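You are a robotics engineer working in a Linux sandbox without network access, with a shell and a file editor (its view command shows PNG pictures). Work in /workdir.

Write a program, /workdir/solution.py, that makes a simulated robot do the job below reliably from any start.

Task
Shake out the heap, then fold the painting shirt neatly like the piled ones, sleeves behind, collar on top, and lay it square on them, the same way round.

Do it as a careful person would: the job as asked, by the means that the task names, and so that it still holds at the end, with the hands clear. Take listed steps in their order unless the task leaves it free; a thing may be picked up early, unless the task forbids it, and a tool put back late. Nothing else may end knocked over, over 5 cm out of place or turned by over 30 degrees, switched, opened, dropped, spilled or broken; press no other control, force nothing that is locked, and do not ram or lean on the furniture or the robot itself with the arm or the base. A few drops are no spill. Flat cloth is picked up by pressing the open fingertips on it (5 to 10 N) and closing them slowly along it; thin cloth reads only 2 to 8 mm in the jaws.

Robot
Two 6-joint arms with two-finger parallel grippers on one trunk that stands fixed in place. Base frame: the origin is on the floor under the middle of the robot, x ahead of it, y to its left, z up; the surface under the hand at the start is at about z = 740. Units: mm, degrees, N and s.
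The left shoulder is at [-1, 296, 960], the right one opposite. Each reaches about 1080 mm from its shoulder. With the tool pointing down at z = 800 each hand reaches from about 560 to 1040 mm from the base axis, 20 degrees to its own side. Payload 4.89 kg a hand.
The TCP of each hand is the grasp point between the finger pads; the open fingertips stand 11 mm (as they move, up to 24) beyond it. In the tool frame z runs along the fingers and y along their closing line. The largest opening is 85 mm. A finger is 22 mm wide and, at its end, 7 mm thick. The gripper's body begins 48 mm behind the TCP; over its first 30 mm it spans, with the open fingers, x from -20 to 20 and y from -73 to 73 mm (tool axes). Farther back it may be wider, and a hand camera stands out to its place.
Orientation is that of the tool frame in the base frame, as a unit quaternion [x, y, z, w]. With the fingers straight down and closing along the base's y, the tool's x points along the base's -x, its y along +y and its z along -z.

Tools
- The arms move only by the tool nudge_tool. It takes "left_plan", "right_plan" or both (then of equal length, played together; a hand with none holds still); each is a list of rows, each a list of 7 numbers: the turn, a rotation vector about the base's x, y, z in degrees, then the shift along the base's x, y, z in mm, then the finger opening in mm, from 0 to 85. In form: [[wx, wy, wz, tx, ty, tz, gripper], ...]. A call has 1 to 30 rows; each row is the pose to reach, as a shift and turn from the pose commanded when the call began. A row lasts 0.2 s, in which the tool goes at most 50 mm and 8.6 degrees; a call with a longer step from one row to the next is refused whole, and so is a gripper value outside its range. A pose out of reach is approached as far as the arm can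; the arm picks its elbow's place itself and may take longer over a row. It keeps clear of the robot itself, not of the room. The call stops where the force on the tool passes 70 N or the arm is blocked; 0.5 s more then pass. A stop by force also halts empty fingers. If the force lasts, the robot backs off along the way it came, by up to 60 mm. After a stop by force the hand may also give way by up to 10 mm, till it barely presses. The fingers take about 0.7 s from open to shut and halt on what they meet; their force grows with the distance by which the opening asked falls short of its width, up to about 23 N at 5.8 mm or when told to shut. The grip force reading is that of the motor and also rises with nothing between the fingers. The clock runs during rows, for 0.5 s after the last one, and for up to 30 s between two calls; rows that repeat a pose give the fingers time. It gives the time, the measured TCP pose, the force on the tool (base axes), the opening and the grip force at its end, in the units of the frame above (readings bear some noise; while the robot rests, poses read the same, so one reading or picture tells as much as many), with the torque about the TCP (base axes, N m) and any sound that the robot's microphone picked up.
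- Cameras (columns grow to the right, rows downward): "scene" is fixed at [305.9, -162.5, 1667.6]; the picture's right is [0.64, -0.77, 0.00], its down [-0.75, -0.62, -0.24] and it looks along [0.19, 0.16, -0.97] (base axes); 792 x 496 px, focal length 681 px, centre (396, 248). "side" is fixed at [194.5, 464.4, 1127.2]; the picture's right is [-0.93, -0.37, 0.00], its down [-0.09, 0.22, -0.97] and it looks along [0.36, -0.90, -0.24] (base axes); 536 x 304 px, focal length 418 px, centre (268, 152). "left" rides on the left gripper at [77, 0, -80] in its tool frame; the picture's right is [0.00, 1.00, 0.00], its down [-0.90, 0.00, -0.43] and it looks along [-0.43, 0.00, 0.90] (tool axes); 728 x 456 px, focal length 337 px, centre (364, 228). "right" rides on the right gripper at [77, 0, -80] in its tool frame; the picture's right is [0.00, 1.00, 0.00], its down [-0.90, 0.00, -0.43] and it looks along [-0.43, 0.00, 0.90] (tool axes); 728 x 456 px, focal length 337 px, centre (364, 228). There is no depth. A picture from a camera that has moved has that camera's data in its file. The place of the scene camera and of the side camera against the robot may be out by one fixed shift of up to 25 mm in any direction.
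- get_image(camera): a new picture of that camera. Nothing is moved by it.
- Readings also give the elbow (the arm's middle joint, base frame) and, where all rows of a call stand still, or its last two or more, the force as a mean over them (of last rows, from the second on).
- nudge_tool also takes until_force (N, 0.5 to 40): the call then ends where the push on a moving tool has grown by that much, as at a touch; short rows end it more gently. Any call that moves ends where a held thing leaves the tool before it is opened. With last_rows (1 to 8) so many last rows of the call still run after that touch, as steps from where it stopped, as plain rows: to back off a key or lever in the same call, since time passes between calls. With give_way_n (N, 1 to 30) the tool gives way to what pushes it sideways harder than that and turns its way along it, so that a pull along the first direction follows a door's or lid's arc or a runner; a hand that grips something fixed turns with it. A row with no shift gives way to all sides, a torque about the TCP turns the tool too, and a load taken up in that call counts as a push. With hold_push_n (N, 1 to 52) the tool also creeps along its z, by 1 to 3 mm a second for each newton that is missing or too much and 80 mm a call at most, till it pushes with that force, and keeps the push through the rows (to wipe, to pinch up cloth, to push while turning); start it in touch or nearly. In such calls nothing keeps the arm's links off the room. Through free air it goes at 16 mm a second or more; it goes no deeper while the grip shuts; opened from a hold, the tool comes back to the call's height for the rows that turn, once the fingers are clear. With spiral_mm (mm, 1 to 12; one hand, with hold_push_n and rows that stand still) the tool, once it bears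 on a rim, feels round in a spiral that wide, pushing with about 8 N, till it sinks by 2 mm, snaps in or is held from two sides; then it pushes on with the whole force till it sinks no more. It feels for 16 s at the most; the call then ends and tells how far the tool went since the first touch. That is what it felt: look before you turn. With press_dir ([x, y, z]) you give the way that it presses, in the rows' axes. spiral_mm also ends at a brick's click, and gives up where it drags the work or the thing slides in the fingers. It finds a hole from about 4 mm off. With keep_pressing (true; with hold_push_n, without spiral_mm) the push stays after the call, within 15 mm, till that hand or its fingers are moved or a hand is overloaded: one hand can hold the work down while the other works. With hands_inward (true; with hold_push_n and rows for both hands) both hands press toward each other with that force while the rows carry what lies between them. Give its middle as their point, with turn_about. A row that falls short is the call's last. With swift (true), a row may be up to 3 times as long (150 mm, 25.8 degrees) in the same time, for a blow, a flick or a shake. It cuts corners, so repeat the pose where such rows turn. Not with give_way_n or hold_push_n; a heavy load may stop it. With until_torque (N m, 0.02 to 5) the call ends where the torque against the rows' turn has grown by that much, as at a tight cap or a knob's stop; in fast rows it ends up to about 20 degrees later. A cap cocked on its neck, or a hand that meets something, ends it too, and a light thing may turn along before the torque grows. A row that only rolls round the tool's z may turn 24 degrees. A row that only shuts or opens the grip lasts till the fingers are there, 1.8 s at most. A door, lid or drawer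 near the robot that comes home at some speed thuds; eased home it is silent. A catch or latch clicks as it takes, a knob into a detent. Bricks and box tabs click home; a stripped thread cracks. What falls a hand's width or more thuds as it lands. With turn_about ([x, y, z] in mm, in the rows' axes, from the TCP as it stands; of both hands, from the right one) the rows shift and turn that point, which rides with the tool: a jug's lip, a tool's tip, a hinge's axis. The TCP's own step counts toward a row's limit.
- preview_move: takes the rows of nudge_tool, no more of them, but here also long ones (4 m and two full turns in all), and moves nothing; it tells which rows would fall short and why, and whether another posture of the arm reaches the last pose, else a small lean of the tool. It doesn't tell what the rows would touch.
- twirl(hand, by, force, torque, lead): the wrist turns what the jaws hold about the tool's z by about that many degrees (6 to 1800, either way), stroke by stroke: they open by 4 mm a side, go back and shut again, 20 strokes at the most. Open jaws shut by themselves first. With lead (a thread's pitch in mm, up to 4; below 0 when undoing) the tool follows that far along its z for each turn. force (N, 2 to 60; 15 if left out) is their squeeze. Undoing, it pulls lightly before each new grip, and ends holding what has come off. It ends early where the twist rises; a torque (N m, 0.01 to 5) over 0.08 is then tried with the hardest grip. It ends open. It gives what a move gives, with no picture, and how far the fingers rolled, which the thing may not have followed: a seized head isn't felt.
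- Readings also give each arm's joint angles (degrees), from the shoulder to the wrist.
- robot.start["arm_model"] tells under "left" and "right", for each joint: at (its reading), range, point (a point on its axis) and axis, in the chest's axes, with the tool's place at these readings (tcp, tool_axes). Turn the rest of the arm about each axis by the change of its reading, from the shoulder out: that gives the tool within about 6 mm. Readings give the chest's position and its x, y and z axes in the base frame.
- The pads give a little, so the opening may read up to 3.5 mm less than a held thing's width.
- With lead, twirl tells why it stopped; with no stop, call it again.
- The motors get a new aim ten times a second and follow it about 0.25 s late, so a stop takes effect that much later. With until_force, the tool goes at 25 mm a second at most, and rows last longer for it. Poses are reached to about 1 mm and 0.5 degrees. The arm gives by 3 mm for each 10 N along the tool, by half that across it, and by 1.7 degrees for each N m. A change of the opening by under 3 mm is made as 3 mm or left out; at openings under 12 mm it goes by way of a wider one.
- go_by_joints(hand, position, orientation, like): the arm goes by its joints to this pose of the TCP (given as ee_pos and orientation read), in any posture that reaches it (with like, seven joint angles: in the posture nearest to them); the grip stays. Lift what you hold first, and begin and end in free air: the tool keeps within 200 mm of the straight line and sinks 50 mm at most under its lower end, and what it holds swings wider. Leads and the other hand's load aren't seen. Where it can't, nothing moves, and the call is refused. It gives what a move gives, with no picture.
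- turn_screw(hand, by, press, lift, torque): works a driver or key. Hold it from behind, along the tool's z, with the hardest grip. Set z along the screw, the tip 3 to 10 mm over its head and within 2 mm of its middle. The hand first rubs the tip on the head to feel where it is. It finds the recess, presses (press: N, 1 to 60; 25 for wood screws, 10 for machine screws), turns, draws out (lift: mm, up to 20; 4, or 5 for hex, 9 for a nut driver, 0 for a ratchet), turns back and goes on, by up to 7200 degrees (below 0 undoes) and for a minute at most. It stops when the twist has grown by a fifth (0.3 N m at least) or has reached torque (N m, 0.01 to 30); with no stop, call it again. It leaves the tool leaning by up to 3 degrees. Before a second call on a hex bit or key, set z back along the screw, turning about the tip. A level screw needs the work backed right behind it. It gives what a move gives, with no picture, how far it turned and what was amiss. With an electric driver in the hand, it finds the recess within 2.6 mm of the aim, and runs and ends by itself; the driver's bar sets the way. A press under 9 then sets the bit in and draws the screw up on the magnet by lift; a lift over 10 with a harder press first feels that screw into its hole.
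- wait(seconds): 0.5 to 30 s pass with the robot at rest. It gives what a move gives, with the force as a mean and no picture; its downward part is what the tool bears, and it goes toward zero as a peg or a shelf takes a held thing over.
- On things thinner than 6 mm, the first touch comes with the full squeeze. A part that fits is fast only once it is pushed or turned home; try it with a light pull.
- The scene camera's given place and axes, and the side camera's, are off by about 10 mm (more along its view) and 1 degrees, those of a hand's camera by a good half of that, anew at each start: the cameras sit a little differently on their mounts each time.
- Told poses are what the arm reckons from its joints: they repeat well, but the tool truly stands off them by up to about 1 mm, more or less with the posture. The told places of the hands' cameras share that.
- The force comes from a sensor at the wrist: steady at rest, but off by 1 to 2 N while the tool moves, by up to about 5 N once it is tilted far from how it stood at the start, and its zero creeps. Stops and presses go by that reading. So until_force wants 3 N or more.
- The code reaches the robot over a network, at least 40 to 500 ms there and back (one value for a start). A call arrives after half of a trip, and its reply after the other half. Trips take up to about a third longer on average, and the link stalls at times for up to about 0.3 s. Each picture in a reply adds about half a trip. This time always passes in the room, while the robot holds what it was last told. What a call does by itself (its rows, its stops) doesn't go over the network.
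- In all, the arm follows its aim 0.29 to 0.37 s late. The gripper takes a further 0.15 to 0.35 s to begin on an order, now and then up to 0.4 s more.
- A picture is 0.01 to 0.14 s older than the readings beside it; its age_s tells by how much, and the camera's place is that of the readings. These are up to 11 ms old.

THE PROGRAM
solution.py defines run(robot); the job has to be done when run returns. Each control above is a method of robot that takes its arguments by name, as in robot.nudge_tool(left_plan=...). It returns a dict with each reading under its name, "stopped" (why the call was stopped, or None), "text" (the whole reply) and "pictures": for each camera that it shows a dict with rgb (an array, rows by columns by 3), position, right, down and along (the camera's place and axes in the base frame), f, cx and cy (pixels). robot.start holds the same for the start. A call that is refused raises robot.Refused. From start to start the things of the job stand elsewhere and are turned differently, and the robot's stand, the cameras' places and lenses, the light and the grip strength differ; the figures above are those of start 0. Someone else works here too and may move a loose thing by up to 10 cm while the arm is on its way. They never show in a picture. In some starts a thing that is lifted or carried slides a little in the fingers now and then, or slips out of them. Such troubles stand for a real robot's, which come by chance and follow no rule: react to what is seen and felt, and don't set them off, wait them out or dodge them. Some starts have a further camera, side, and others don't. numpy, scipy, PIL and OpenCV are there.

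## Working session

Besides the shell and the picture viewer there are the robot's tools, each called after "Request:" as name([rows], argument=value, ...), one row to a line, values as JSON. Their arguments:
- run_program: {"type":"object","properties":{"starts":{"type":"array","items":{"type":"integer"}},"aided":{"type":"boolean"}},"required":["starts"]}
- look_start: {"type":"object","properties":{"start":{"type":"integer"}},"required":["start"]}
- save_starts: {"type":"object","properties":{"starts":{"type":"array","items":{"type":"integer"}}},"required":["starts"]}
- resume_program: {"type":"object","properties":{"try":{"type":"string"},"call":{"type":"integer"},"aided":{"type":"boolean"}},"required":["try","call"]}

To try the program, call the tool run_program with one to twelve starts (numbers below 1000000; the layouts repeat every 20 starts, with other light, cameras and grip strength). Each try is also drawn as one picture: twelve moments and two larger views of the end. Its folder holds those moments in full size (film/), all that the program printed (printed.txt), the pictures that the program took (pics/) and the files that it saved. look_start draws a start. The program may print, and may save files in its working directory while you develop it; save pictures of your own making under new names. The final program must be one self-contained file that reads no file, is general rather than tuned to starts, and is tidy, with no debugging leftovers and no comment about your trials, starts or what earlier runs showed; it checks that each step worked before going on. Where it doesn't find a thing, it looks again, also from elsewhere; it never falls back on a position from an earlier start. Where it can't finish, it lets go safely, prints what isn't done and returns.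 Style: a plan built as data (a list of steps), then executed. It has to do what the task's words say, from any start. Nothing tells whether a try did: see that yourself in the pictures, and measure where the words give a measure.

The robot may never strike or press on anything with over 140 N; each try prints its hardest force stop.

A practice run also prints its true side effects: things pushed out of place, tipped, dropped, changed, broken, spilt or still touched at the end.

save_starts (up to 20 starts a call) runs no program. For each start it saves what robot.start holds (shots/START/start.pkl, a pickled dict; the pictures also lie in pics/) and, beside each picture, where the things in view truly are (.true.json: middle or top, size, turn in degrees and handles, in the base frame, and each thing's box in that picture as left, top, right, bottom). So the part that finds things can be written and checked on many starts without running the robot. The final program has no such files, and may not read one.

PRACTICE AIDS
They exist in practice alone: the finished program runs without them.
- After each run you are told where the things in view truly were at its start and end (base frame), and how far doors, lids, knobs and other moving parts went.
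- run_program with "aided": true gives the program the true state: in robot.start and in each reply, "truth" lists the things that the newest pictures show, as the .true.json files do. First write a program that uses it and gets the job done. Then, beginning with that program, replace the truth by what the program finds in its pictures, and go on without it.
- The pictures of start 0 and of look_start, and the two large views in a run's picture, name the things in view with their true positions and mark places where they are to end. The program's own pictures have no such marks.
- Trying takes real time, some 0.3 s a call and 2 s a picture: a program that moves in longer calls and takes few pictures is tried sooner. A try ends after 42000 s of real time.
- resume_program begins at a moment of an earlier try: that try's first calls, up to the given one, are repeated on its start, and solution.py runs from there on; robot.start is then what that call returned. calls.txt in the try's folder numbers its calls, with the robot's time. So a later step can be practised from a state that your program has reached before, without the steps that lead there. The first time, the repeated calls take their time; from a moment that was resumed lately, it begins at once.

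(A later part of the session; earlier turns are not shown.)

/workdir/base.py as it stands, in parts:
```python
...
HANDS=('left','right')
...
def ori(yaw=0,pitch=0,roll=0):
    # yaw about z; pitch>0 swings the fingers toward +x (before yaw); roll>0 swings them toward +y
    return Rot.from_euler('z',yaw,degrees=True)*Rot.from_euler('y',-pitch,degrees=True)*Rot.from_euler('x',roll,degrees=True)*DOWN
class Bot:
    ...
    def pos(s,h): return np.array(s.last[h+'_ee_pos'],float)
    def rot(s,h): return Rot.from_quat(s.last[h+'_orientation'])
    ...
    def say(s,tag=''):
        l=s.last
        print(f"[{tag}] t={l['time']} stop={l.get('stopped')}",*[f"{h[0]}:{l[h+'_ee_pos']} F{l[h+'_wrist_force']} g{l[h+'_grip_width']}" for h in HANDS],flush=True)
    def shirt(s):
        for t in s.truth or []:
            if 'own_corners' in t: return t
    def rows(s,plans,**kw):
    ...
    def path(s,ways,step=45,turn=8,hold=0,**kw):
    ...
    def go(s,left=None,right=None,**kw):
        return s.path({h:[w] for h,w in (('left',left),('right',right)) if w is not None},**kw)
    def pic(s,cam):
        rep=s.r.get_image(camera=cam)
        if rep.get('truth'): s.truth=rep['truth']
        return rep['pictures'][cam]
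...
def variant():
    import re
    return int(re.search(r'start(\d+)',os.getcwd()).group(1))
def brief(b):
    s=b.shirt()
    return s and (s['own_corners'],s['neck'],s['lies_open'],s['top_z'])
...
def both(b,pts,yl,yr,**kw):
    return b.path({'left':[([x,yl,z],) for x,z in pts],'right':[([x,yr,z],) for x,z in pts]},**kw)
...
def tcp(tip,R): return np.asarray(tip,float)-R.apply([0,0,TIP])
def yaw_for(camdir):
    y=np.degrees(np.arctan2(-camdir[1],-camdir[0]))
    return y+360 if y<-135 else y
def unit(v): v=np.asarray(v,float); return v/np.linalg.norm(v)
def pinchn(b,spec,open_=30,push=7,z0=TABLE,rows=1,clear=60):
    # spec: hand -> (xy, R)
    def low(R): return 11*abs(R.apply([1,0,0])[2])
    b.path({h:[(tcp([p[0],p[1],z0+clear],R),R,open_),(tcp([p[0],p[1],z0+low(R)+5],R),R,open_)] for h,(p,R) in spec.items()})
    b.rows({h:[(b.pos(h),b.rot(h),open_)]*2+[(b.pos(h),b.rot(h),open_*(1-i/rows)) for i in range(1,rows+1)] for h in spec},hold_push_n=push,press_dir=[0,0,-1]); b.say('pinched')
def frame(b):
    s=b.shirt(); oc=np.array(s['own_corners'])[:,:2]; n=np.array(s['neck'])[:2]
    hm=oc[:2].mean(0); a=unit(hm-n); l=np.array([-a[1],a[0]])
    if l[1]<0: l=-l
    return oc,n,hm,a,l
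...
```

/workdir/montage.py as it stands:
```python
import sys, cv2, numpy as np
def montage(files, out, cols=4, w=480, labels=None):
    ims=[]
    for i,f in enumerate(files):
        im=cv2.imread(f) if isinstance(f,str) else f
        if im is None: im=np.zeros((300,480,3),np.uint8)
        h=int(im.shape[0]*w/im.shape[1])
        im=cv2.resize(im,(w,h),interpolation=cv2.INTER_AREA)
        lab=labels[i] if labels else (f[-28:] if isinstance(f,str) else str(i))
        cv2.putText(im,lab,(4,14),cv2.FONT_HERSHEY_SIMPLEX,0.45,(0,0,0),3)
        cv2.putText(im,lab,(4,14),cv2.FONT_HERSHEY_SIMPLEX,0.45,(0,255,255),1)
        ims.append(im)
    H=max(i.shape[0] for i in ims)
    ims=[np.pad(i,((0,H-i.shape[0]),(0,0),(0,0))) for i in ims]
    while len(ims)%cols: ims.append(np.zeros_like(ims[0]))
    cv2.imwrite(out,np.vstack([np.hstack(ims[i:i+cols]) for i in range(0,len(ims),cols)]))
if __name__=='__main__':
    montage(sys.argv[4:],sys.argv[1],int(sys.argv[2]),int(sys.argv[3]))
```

```bash
cd /workdir; python3 montage.py tmp/m.png 2 728 $(ls runs/008_start1/pics/*.png | grep -v /000_ | tail -3) runs/008_start1/film.png; cat runs/008_start1/calls.txt | tail -40
```

```text
11 25.8 s nudge_tool
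12 25.9 s get_image
13 28.0 s nudge_tool
14 28.1 s get_image
15 31.0 s nudge_tool
16 33.5 s nudge_tool
17 33.7 s get_image
18 33.9 s get_image
19 38.4 s nudge_tool
20 40.1 s nudge_tool
21 41.5 s nudge_tool
22 45.1 s nudge_tool
23 45.3 s get_image
24 45.5 s get_image
25 48.1 s nudge_tool
26 49.7 s nudge_tool
27 55.9 s nudge_tool
28 59.1 s nudge_tool
29 61.5 s nudge_tool
30 66.3 s nudge_tool
31 67.9 s nudge_tool
32 69.4 s nudge_tool
33 73.3 s nudge_tool
34 73.7 s get_image
35 76.9 s nudge_tool
36 79.4 s nudge_tool
37 85.6 s nudge_tool
38 89.2 s nudge_tool
39 90.6 s nudge_tool
40 92.0 s nudge_tool
41 95.4 s nudge_tool
42 95.5 s get_image
43 99.9 s nudge_tool
44 101.5 s nudge_tool
45 104.5 s nudge_tool
46 108.1 s nudge_tool
47 110.4 s nudge_tool
48 111.7 s nudge_tool
49 113.5 s nudge_tool
50 113.7 s get_image
```

View /workdir/tmp/m.png

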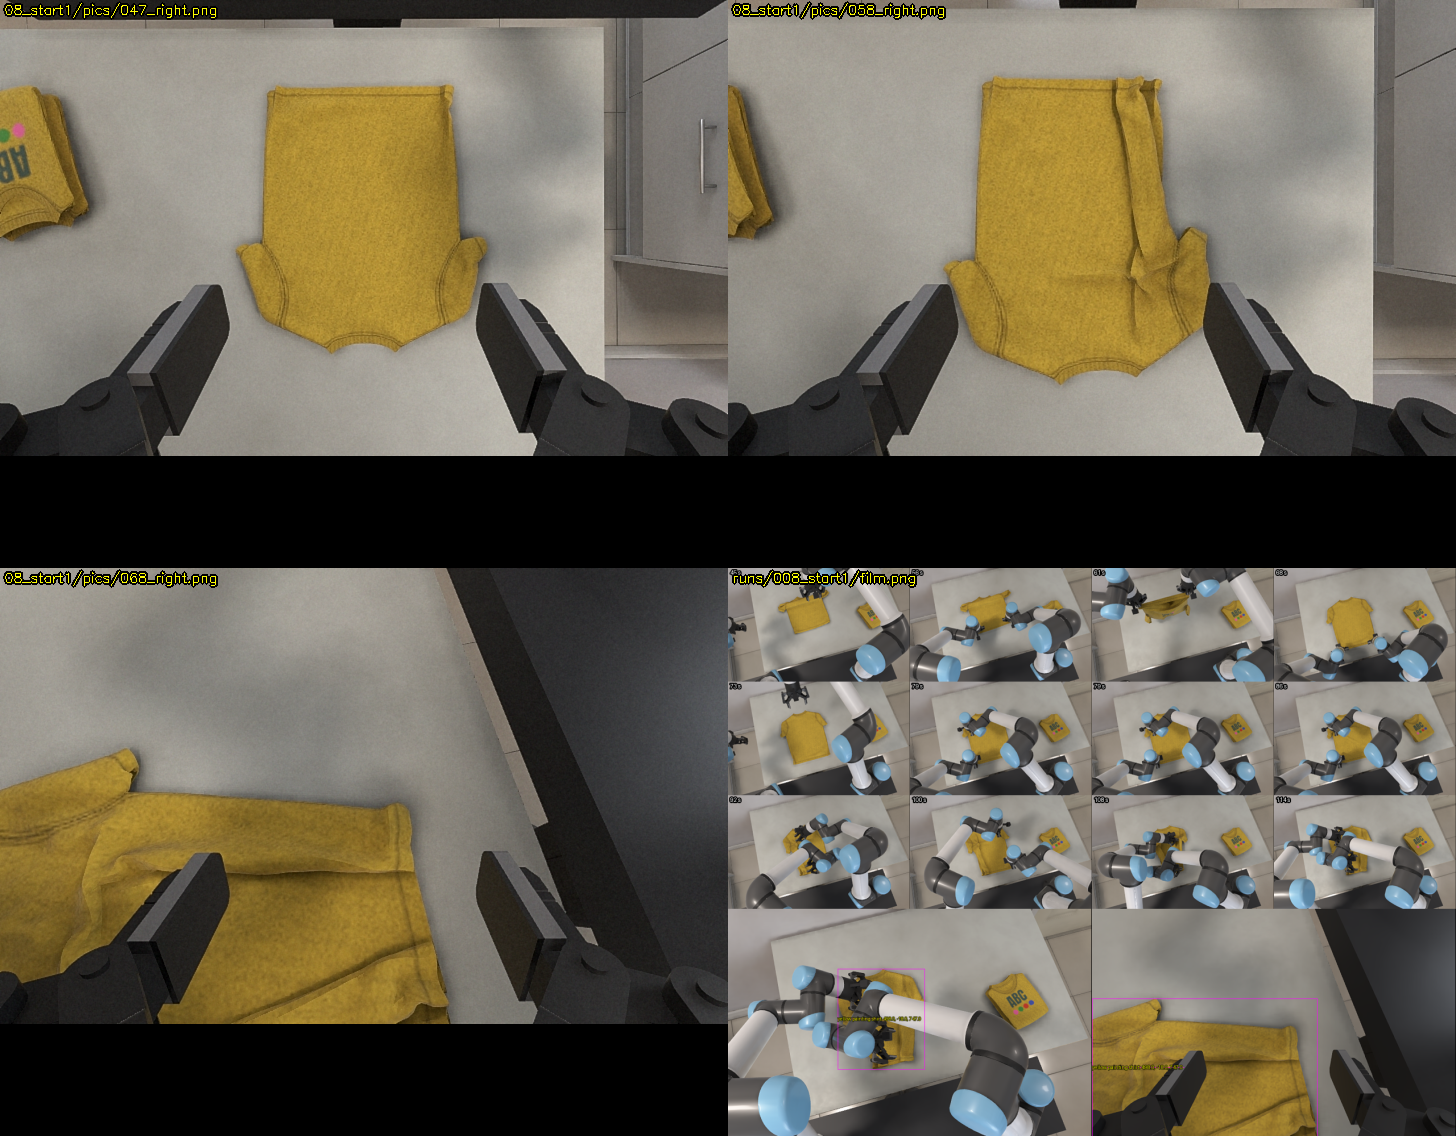

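```bash
cd /workdir; cat > kin.py <<'EOF'
import numpy as np, pickle
from scipy.spatial.transform import Rotation as Rot
from base import ori, tcp
M=pickle.load(open('/workdir/shots/1/start.pkl','rb'))['arm_model']
IDX=[0,1,3,4,5,6]
def fk(h,q):
    m=M[h]; R=np.eye(3); t=np.zeros(3); pts=[]; axs=[]
    for j,i in enumerate(IDX):
        p=np.array(m['point'][i]); a=np.array(m['axis'][i]); a=a/np.linalg.norm(a)
        pts.append(R@p+t+[0,0,960]); axs.append(R@a)
        Rj=Rot.from_rotvec(a*np.radians(q[j]-m['at'][i])).as_matrix()
        t=R@(p-Rj@p)+t; R=R@Rj
    return R@np.array(m['tcp'])+t+[0,0,960], R@np.array(m['tool_axes']).T, np.array(pts), np.array(axs)
def q0(h): return np.array([M[h]['at'][i] for i in IDX],float)
def ik(h,p,R,q=None):
    q=q0(h) if q is None else q.copy()
    pc,Rc,_,_=fk(h,q); v=(R*Rot.from_matrix(Rc).inv()).as_rotvec(); p=np.asarray(p,float)
    n=int(max(1,np.linalg.norm(p-pc)/60,np.linalg.norm(v)/.2))
    lo,hi=np.array([M[h]['range'][i] for i in IDX]).T
    for k in range(1,n+1):
        pt=pc+(p-pc)*k/n; Rt=Rot.from_rotvec(v*k/n)*Rot.from_matrix(Rc)
        for it in range(4 if k<n else 25):
            P,Rm,pts,axs=fk(h,q)
            e=np.r_[pt-P,200*(Rt*Rot.from_matrix(Rm).inv()).as_rotvec()]
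            if np.linalg.norm(e)<.1: break
            J=np.vstack([np.cross(axs,P-pts).T,200*axs.T])
            q=np.clip(q+np.degrees(np.clip(np.linalg.solve(J.T@J+100*np.eye(6),J.T@e),-.3,.3)),lo,hi)
    return q,np.linalg.norm(e)
def caps(h,q):
    P,R,p,a=fk(h,q); z=R[:,2]
    sh=p[1]; el_up=p[2]+a[1]*((sh-p[2])@a[1]); w1=p[3]; el_f=p[2]+a[1]*((w1-p[2])@a[1])
    return [('base',p[0]-[0,0,160],p[0]+[0,0,50],70),('sh',p[0],sh,68),('upper',sh,el_up,58),('elbow',el_up,el_f,62),('fore',el_f,w1,45),
            ('w1',w1,p[4],45),('w2',p[4],p[5],45),('w3',p[5]-z*20,P-z*110,42),('grip',P-z*110,P-z*40,42),('cam',P+R@[77,0,-80],P+R@[40,0,-100],25)]
def segd(a,b,c,d):
    s=np.linspace(0,1,15)[:,None]; A=a+(b-a)*s; B=c+(d-c)*s
    return np.linalg.norm(A[:,None]-B[None],axis=2).min()
def clear(ql,qr):
    return min((round(segd(a[1],a[2],b[1],b[2])-a[3]-b[3]),a[0],b[0]) for a in caps('left',ql) for b in caps('right',qr))
def selfclear(h,q):
    c=caps(h,q)
    return min((round(segd(a[1],a[2],b[1],b[2])-a[3]-b[3]),a[0],b[0]) for a in c[:3] for b in c[5:])
def floor(h,q):
    return min((round(min(c[1][2],c[2][2])-c[3]-740),c[0]) for c in caps(h,q)[4:] if c[0]!='grip')
if __name__=='__main__':
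    for far in ('right','left'):
        near='left' if far=='right' else 'right'
        for s in (1,-1):
            for (ys,yh,p) in ((210,145,30),(92,92,-15),(-15,50,-60)):
                R=ori(-90*s,p)
                qs={far:ik(far,tcp([590,-20+s*ys,750],R),R),near:ik(near,tcp([310,-20+s*yh,750],R),R)}
                print(far,s,p,clear(qs['left'][0],qs['right'][0]),*[(h,np.round(q[0]).astype(int).tolist(),round(q[1]),floor(h,q[0]),selfclear(h,q[0])) for h,q in qs.items()])
EOF
python3 kin.py
```

```text
right 1 30 (157, 'w3', 'w1') ('right', [46, 80, 12, 69, 110, 140], 0, (37, 'cam'), (289, 'upper', 'w1')) ('left', [6, 18, 157, 178, 60, -83], 0, (37, 'cam'), (51, 'upper', 'w1'))
right 1 -15 (126, 'w3', 'w1') ('right', [27, 43, 92, 142, 77, 118], 0, (97, 'w3'), (289, 'upper', 'w1')) ('left', [43, 22, 126, 137, 101, -46], 0, (97, 'w3'), (216, 'upper', 'w1'))
right 1 -60 (91, 'w1', 'upper') ('right', [2, 47, 114, 165, 30, 94], 0, (35, 'w3'), (254, 'upper', 'w1')) ('left', [56, 49, 86, 79, 119, -18], 0, (35, 'w3'), (289, 'upper', 'w1'))
right -1 30 (45, 'w1', 'upper') ('right', [-8, 31, 119, 144, 60, -100], 0, (37, 'cam'), (241, 'upper', 'w1')) ('left', [61, 50, 72, 95, 104, 154], 0, (37, 'cam'), (289, 'upper', 'w1'))
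right -1 -15 (122, 'w3', 'w1') ('right', [24, 38, 97, 129, 104, -66], 0, (97, 'w3'), (286, 'upper', 'w1')) ('left', [47, 30, 120, 161, 80, 138], 0, (97, 'w3'), (238, 'upper', 'w1'))
right -1 -60 (108, 'elbow', 'elbow') ('right', [41, 69, 44, 64, 131, -30], 0, (35, 'w3'), (289, 'upper', 'w1')) ('left', [24, 55, 139, 229, 38, 132], 0, (35, 'w3'), (138, 'base', 'w1'))
left 1 30 (67, 'upper', 'w1') ('left', [-4, 32, 118, 147, 60, -95], 0, (37, 'cam'), (244, 'upper', 'w1')) ('right', [59, 46, 81, 100, 105, 153], 0, (37, 'cam'), (289, 'upper', 'w1'))
left 1 -15 (125, 'w1', 'w3') ('left', [27, 40, 93, 126, 103, -62], 0, (97, 'w3'), (289, 'upper', 'w1')) ('right', [44, 27, 125, 163, 79, 135], 0, (97, 'w3'), (217, 'upper', 'w1'))
left 1 -60 (119, 'elbow', 'cam') ('left', [43, 76, 29, 55, 129, -28], 0, (35, 'w3'), (289, 'upper', 'w1')) ('right', [18, 55, 145, 227, 34, 122], 0, (35, 'w3'), (101, 'base', 'w1'))
left -1 30 (110, 'w1', 'w2') ('left', [48, 94, 2, 52, 110, 141], 207, (-111, 'cam'), (289, 'upper', 'w1')) ('right', [-3, 14, 160, 172, 60, -93], 0, (37, 'cam'), (29, 'base', 'w1'))
left -1 -15 (129, 'w1', 'w3') ('left', [30, 45, 87, 140, 77, 121], 0, (97, 'w3'), (289, 'upper', 'w1')) ('right', [39, 19, 131, 140, 102, -50], 0, (97, 'w3'), (193, 'upper', 'w1'))
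left -1 -60 (110, 'upper', 'w1') ('left', [6, 50, 112, 172, 31, 103], 0, (35, 'w3'), (262, 'upper', 'w1')) ('right', [54, 45, 94, 84, 120, -20], 0, (35, 'w3'), (288, 'upper', 'w1'))
```

```bash
cd /workdir; cat >> base.py <<'EOF'
def lean(R,d,deg):
    return Rot.from_rotvec(np.radians(deg)*np.array([-d[1],d[0],0.0]))*R
PARK={'left':[430,370,1000],'right':[430,-420,1020]}
def near_yaw(y,ref): return y+360*round((ref-y)/360)
def cur_yaw(b,h):
    q=b.last[h+'_joint angles']; 
    return q[6]-q[0] if h=='left' else q[0]-q[6]
def travel(b,**spec):
    # spec: hand -> (pos, yaw, leanvec, grip); turns by yaw the stated way round
    ways={}
    for h,(p,yaw,R,g) in spec.items():
        y0=cur_yaw(b,h); p0=b.pos(h)
        ways[h]=[((p0+np.asarray(p))/2,ori((y0+yaw)/2),g),(p,R,g)]
    b.path(ways,turn=24,step=70,swift=True)
def park(b,*hs):
    travel(b,**{h:(PARK[h],0,ori(),30) for h in hs})
def view(b,x=540,y=-20,z=1150):
    travel(b,right=([x,y,z],0,ori(0,-25),85)); p=b.pic('right'); print('VIEW',brief(b),flush=True)
    return p
def release(b,hs,open_=30,back=40):
    b.go(**{h:(None,None,open_) for h in hs})
    b.path({h:[(b.pos(h)-b.rot(h).apply([0,0,back]),),(b.pos(h)-b.rot(h).apply([0,0,back])+[0,0,80],)] for h in hs})
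def turn_over(b,spec,line_pt,out,p0,p1,k=0.7,zend=20,N=14,slack=11):
    # spec: hand -> (xy, upright R); flips about the line through line_pt normal to out
    plans={h:[] for h in spec}
    for h,(p,R0) in spec.items():
        r=(p-line_pt)@out; foot=p-r*out
        for i in range(1,N+1):
            t=i/N; th=np.pi*t
            q=foot+out*(r*np.cos(th)+slack*t); z=TABLE+k*r*np.sin(th)+zend*min(1,t*2)
            R=lean(R0,out,p0+(p1-p0)*t)
            plans[h].append((tcp([q[0],q[1],z],R),R,0))
    b.rows(plans); b.say('folded')
def aided_open(b):
    c=np.array(b.shirt()['centre']); A=np.array([c[0]-45,c[1]+80])
    b.go(left=([A[0],A[1]+20,900],ori(),40),right=([450,-350,950],ori(),85))
    pinchn(b,{'left':(A,ori())},open_=40,z0=743)
    b.path({'left':[([450,100,1000],),([480,60,1290],)]},hold=2)
    R=ori(90,55); ax=R.apply([0,0,1])
    b.go(right=([480,-150,950],R,85)); b.pic('right')
    T=np.array(b.shirt()['own_corners'])[3]
    b.path({'right':[(T+[0,0,20]-ax*100,R,85),(T+[0,0,20]+ax*5,R,85)]})
    b.go(right=(None,None,0)); b.say('grasp')
    b.go(left=([560,190,1150],ori(0,0,-30)),right=([560,-235,1150],ori(90,30))); b.say('spread')
    both(b,[(640,1070),(600,1010),(350,790)],190,-235)
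    b.go(left=(None,None,50),right=(None,None,50))
    b.go(left=(PARK['left'],ori()),right=([400,-300,950],ori(60)))
    view(b,480,-20,1120)
EOF
cat > exp.py <<'EOF'
def run(robot):
    b=Bot(robot); i=variant()//20; H,S,C=i%4,i%3,i//3
    print('H,S,C',H,S,C)
    aided_open(b)
    oc=np.array(b.shirt()['own_corners'])[:2,:2]; L,R=sorted(oc,key=lambda p:-p[1]); l=unit(L-R); a=np.array([l[1],-l[0]]); yw=np.degrees(np.arctan2(a[1],a[0]))
    inset,op,p0,dy=[(10,24,45,0),(6,24,25,0),(6,40,0,90),(10,24,0,0)][H]
    side=12 if dy else op/2+4
    spec={'left':(L-a*inset-l*side,lean(ori(yw-dy),a,p0)),'right':(R-a*inset+l*side,lean(ori(yw+dy),a,p0))}
    b.go(**{h:([p[0],p[1],900],r,op) for h,(p,r) in spec.items()})
    pinchn(b,spec,op)
    w=np.linalg.norm(spec['left'][0]-spec['right'][0])/2+2; yl,yr=w-20,-w-20
    def pth(pts,**kw):
        b.path({h:[(tcp([x,y,z],lean(ori(s*dy),[-1,0],p)),lean(ori(s*dy),[-1,0],p)) for x,z,p in pts] for h,y,s in (('left',yl,-1),('right',yr,1))},**kw)
    pth([(540,950,0),(500,1210,10)]); b.pic('right')
    pth([(570,1230,10),(430,1190,10)]*2+[(500,1210,10)],step=148,swift=True,hold=2); print(brief(b))
    e=45 if dy else 35
    pth([(750,1185,50),(700,1140,50),(600,1045,45),(335,790,e),(305,758,e)]); b.say('laid')
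    release(b,HANDS,op); park(b,'left'); view(b)
    oc,n,hm,a,l=frame(b)
    for s in (1,-1):
        out=l*s
        tip=max(oc[2:],key=lambda p:p@out); hem=max(oc[:2],key=lambda p:p@out)
        if (tip-n)@out<205: print('sleeve not out',s); tip=n+a*95+out*215
        inset,op,p0,dy=[(8,24,25,0),(8,24,0,0),(6,40,0,90)][S]
        g_s=tip+a*34-out*(17+inset+4); g_h=hem-a*(12 if dy else op/2+4)-out*inset
        yw=yaw_for(out) if not dy else 0
        R0=ori(yw); R1=lean(R0,out,p0)
        far,near=('right','left') if s>0 else ('left','right')
        if s>0: travel(b,right=([*g_s,900],yw,R1,op))
        else:
            park(b,'right'); travel(b,left=([*g_s,900],yw,R1,op))
        travel(b,**{near:([*g_h,880],yw,R1,op)})
        pinchn(b,{far:(g_s,R1),near:(g_h,R1)},op)
        turn_over(b,{far:(g_s,R0),near:(g_h,R0)},n+out*92,out,p0,-60 if not dy else -50)
        release(b,HANDS,op); park(b,near)
        if s<0: park(b,far)
        view(b,540,-20,1100)
    oc,n,hm,a,l=frame(b)
    mid=(n-a*16+hm)/2
    out=-a if C<2 else a
    if C%2==0:
        g=n+a*12 if C==0 else hm-a*10
        yw=0 if C==0 else 180
        R0=ori(yw+np.degrees(np.arctan2(-a[1],-a[0]))); p0,p1=(40,-35) if C==0 else (30,-35)
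        if C==2: R0=ori(np.degrees(np.arctan2(-a[1],-a[0]))); p0,p1=30,-45; yw=0
        travel(b,right=([*g,900],yw,lean(R0,out,p0),30))
        pinchn(b,{'right':(g,lean(R0,out,p0))},30)
        turn_over(b,{'right':(g,R0)},mid+a*5,out,p0,p1,N=18,zend=28); hs=['right']
    else:
        g=n+a*26 if C==1 else hm-a*18
        spec={'left':(g+l*74,lean(ori(-90),l,22)),'right':(g-l*74,lean(ori(90),-l,22))}
        travel(b,right=([*(g-l*100),880],90,spec['right'][1],30),left=([*(g+l*100),880],-90,spec['left'][1],30))
        pinchn(b,spec,30,z0=744)
        turn_over(b,spec,mid+a*5,out,0,-45,N=18,zend=28); hs=HANDS
    release(b,hs); park(b,'left'); view(b,520,-20,1020)
    sh=b.shirt(); print(sh)
    if C<2: g=mid+a*165
    else: g=mid-a*18
    travel(b,right=([*g,880],0,ori(),40)); pinchn(b,{'right':(g,ori())},40,z0=752)
    b.go(right=([480,-20,1050],),left=([480,330,950],ori(-90,50),85),hold=2); b.say('lifted'); b.pic('left'); print(brief(b))
    d=-1 if C<2 else 1
    b.path({'right':[([500-d*90,-20,985],),([500-d*40,-20,930],),([500+d*100,-20,785],)]})
    release(b,['right'],40); park(b,'left'); view(b,520,-20,1020); print(b.shirt())
EOF
cat base.py exp.py > solution.py
```

```text
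(no output)
```

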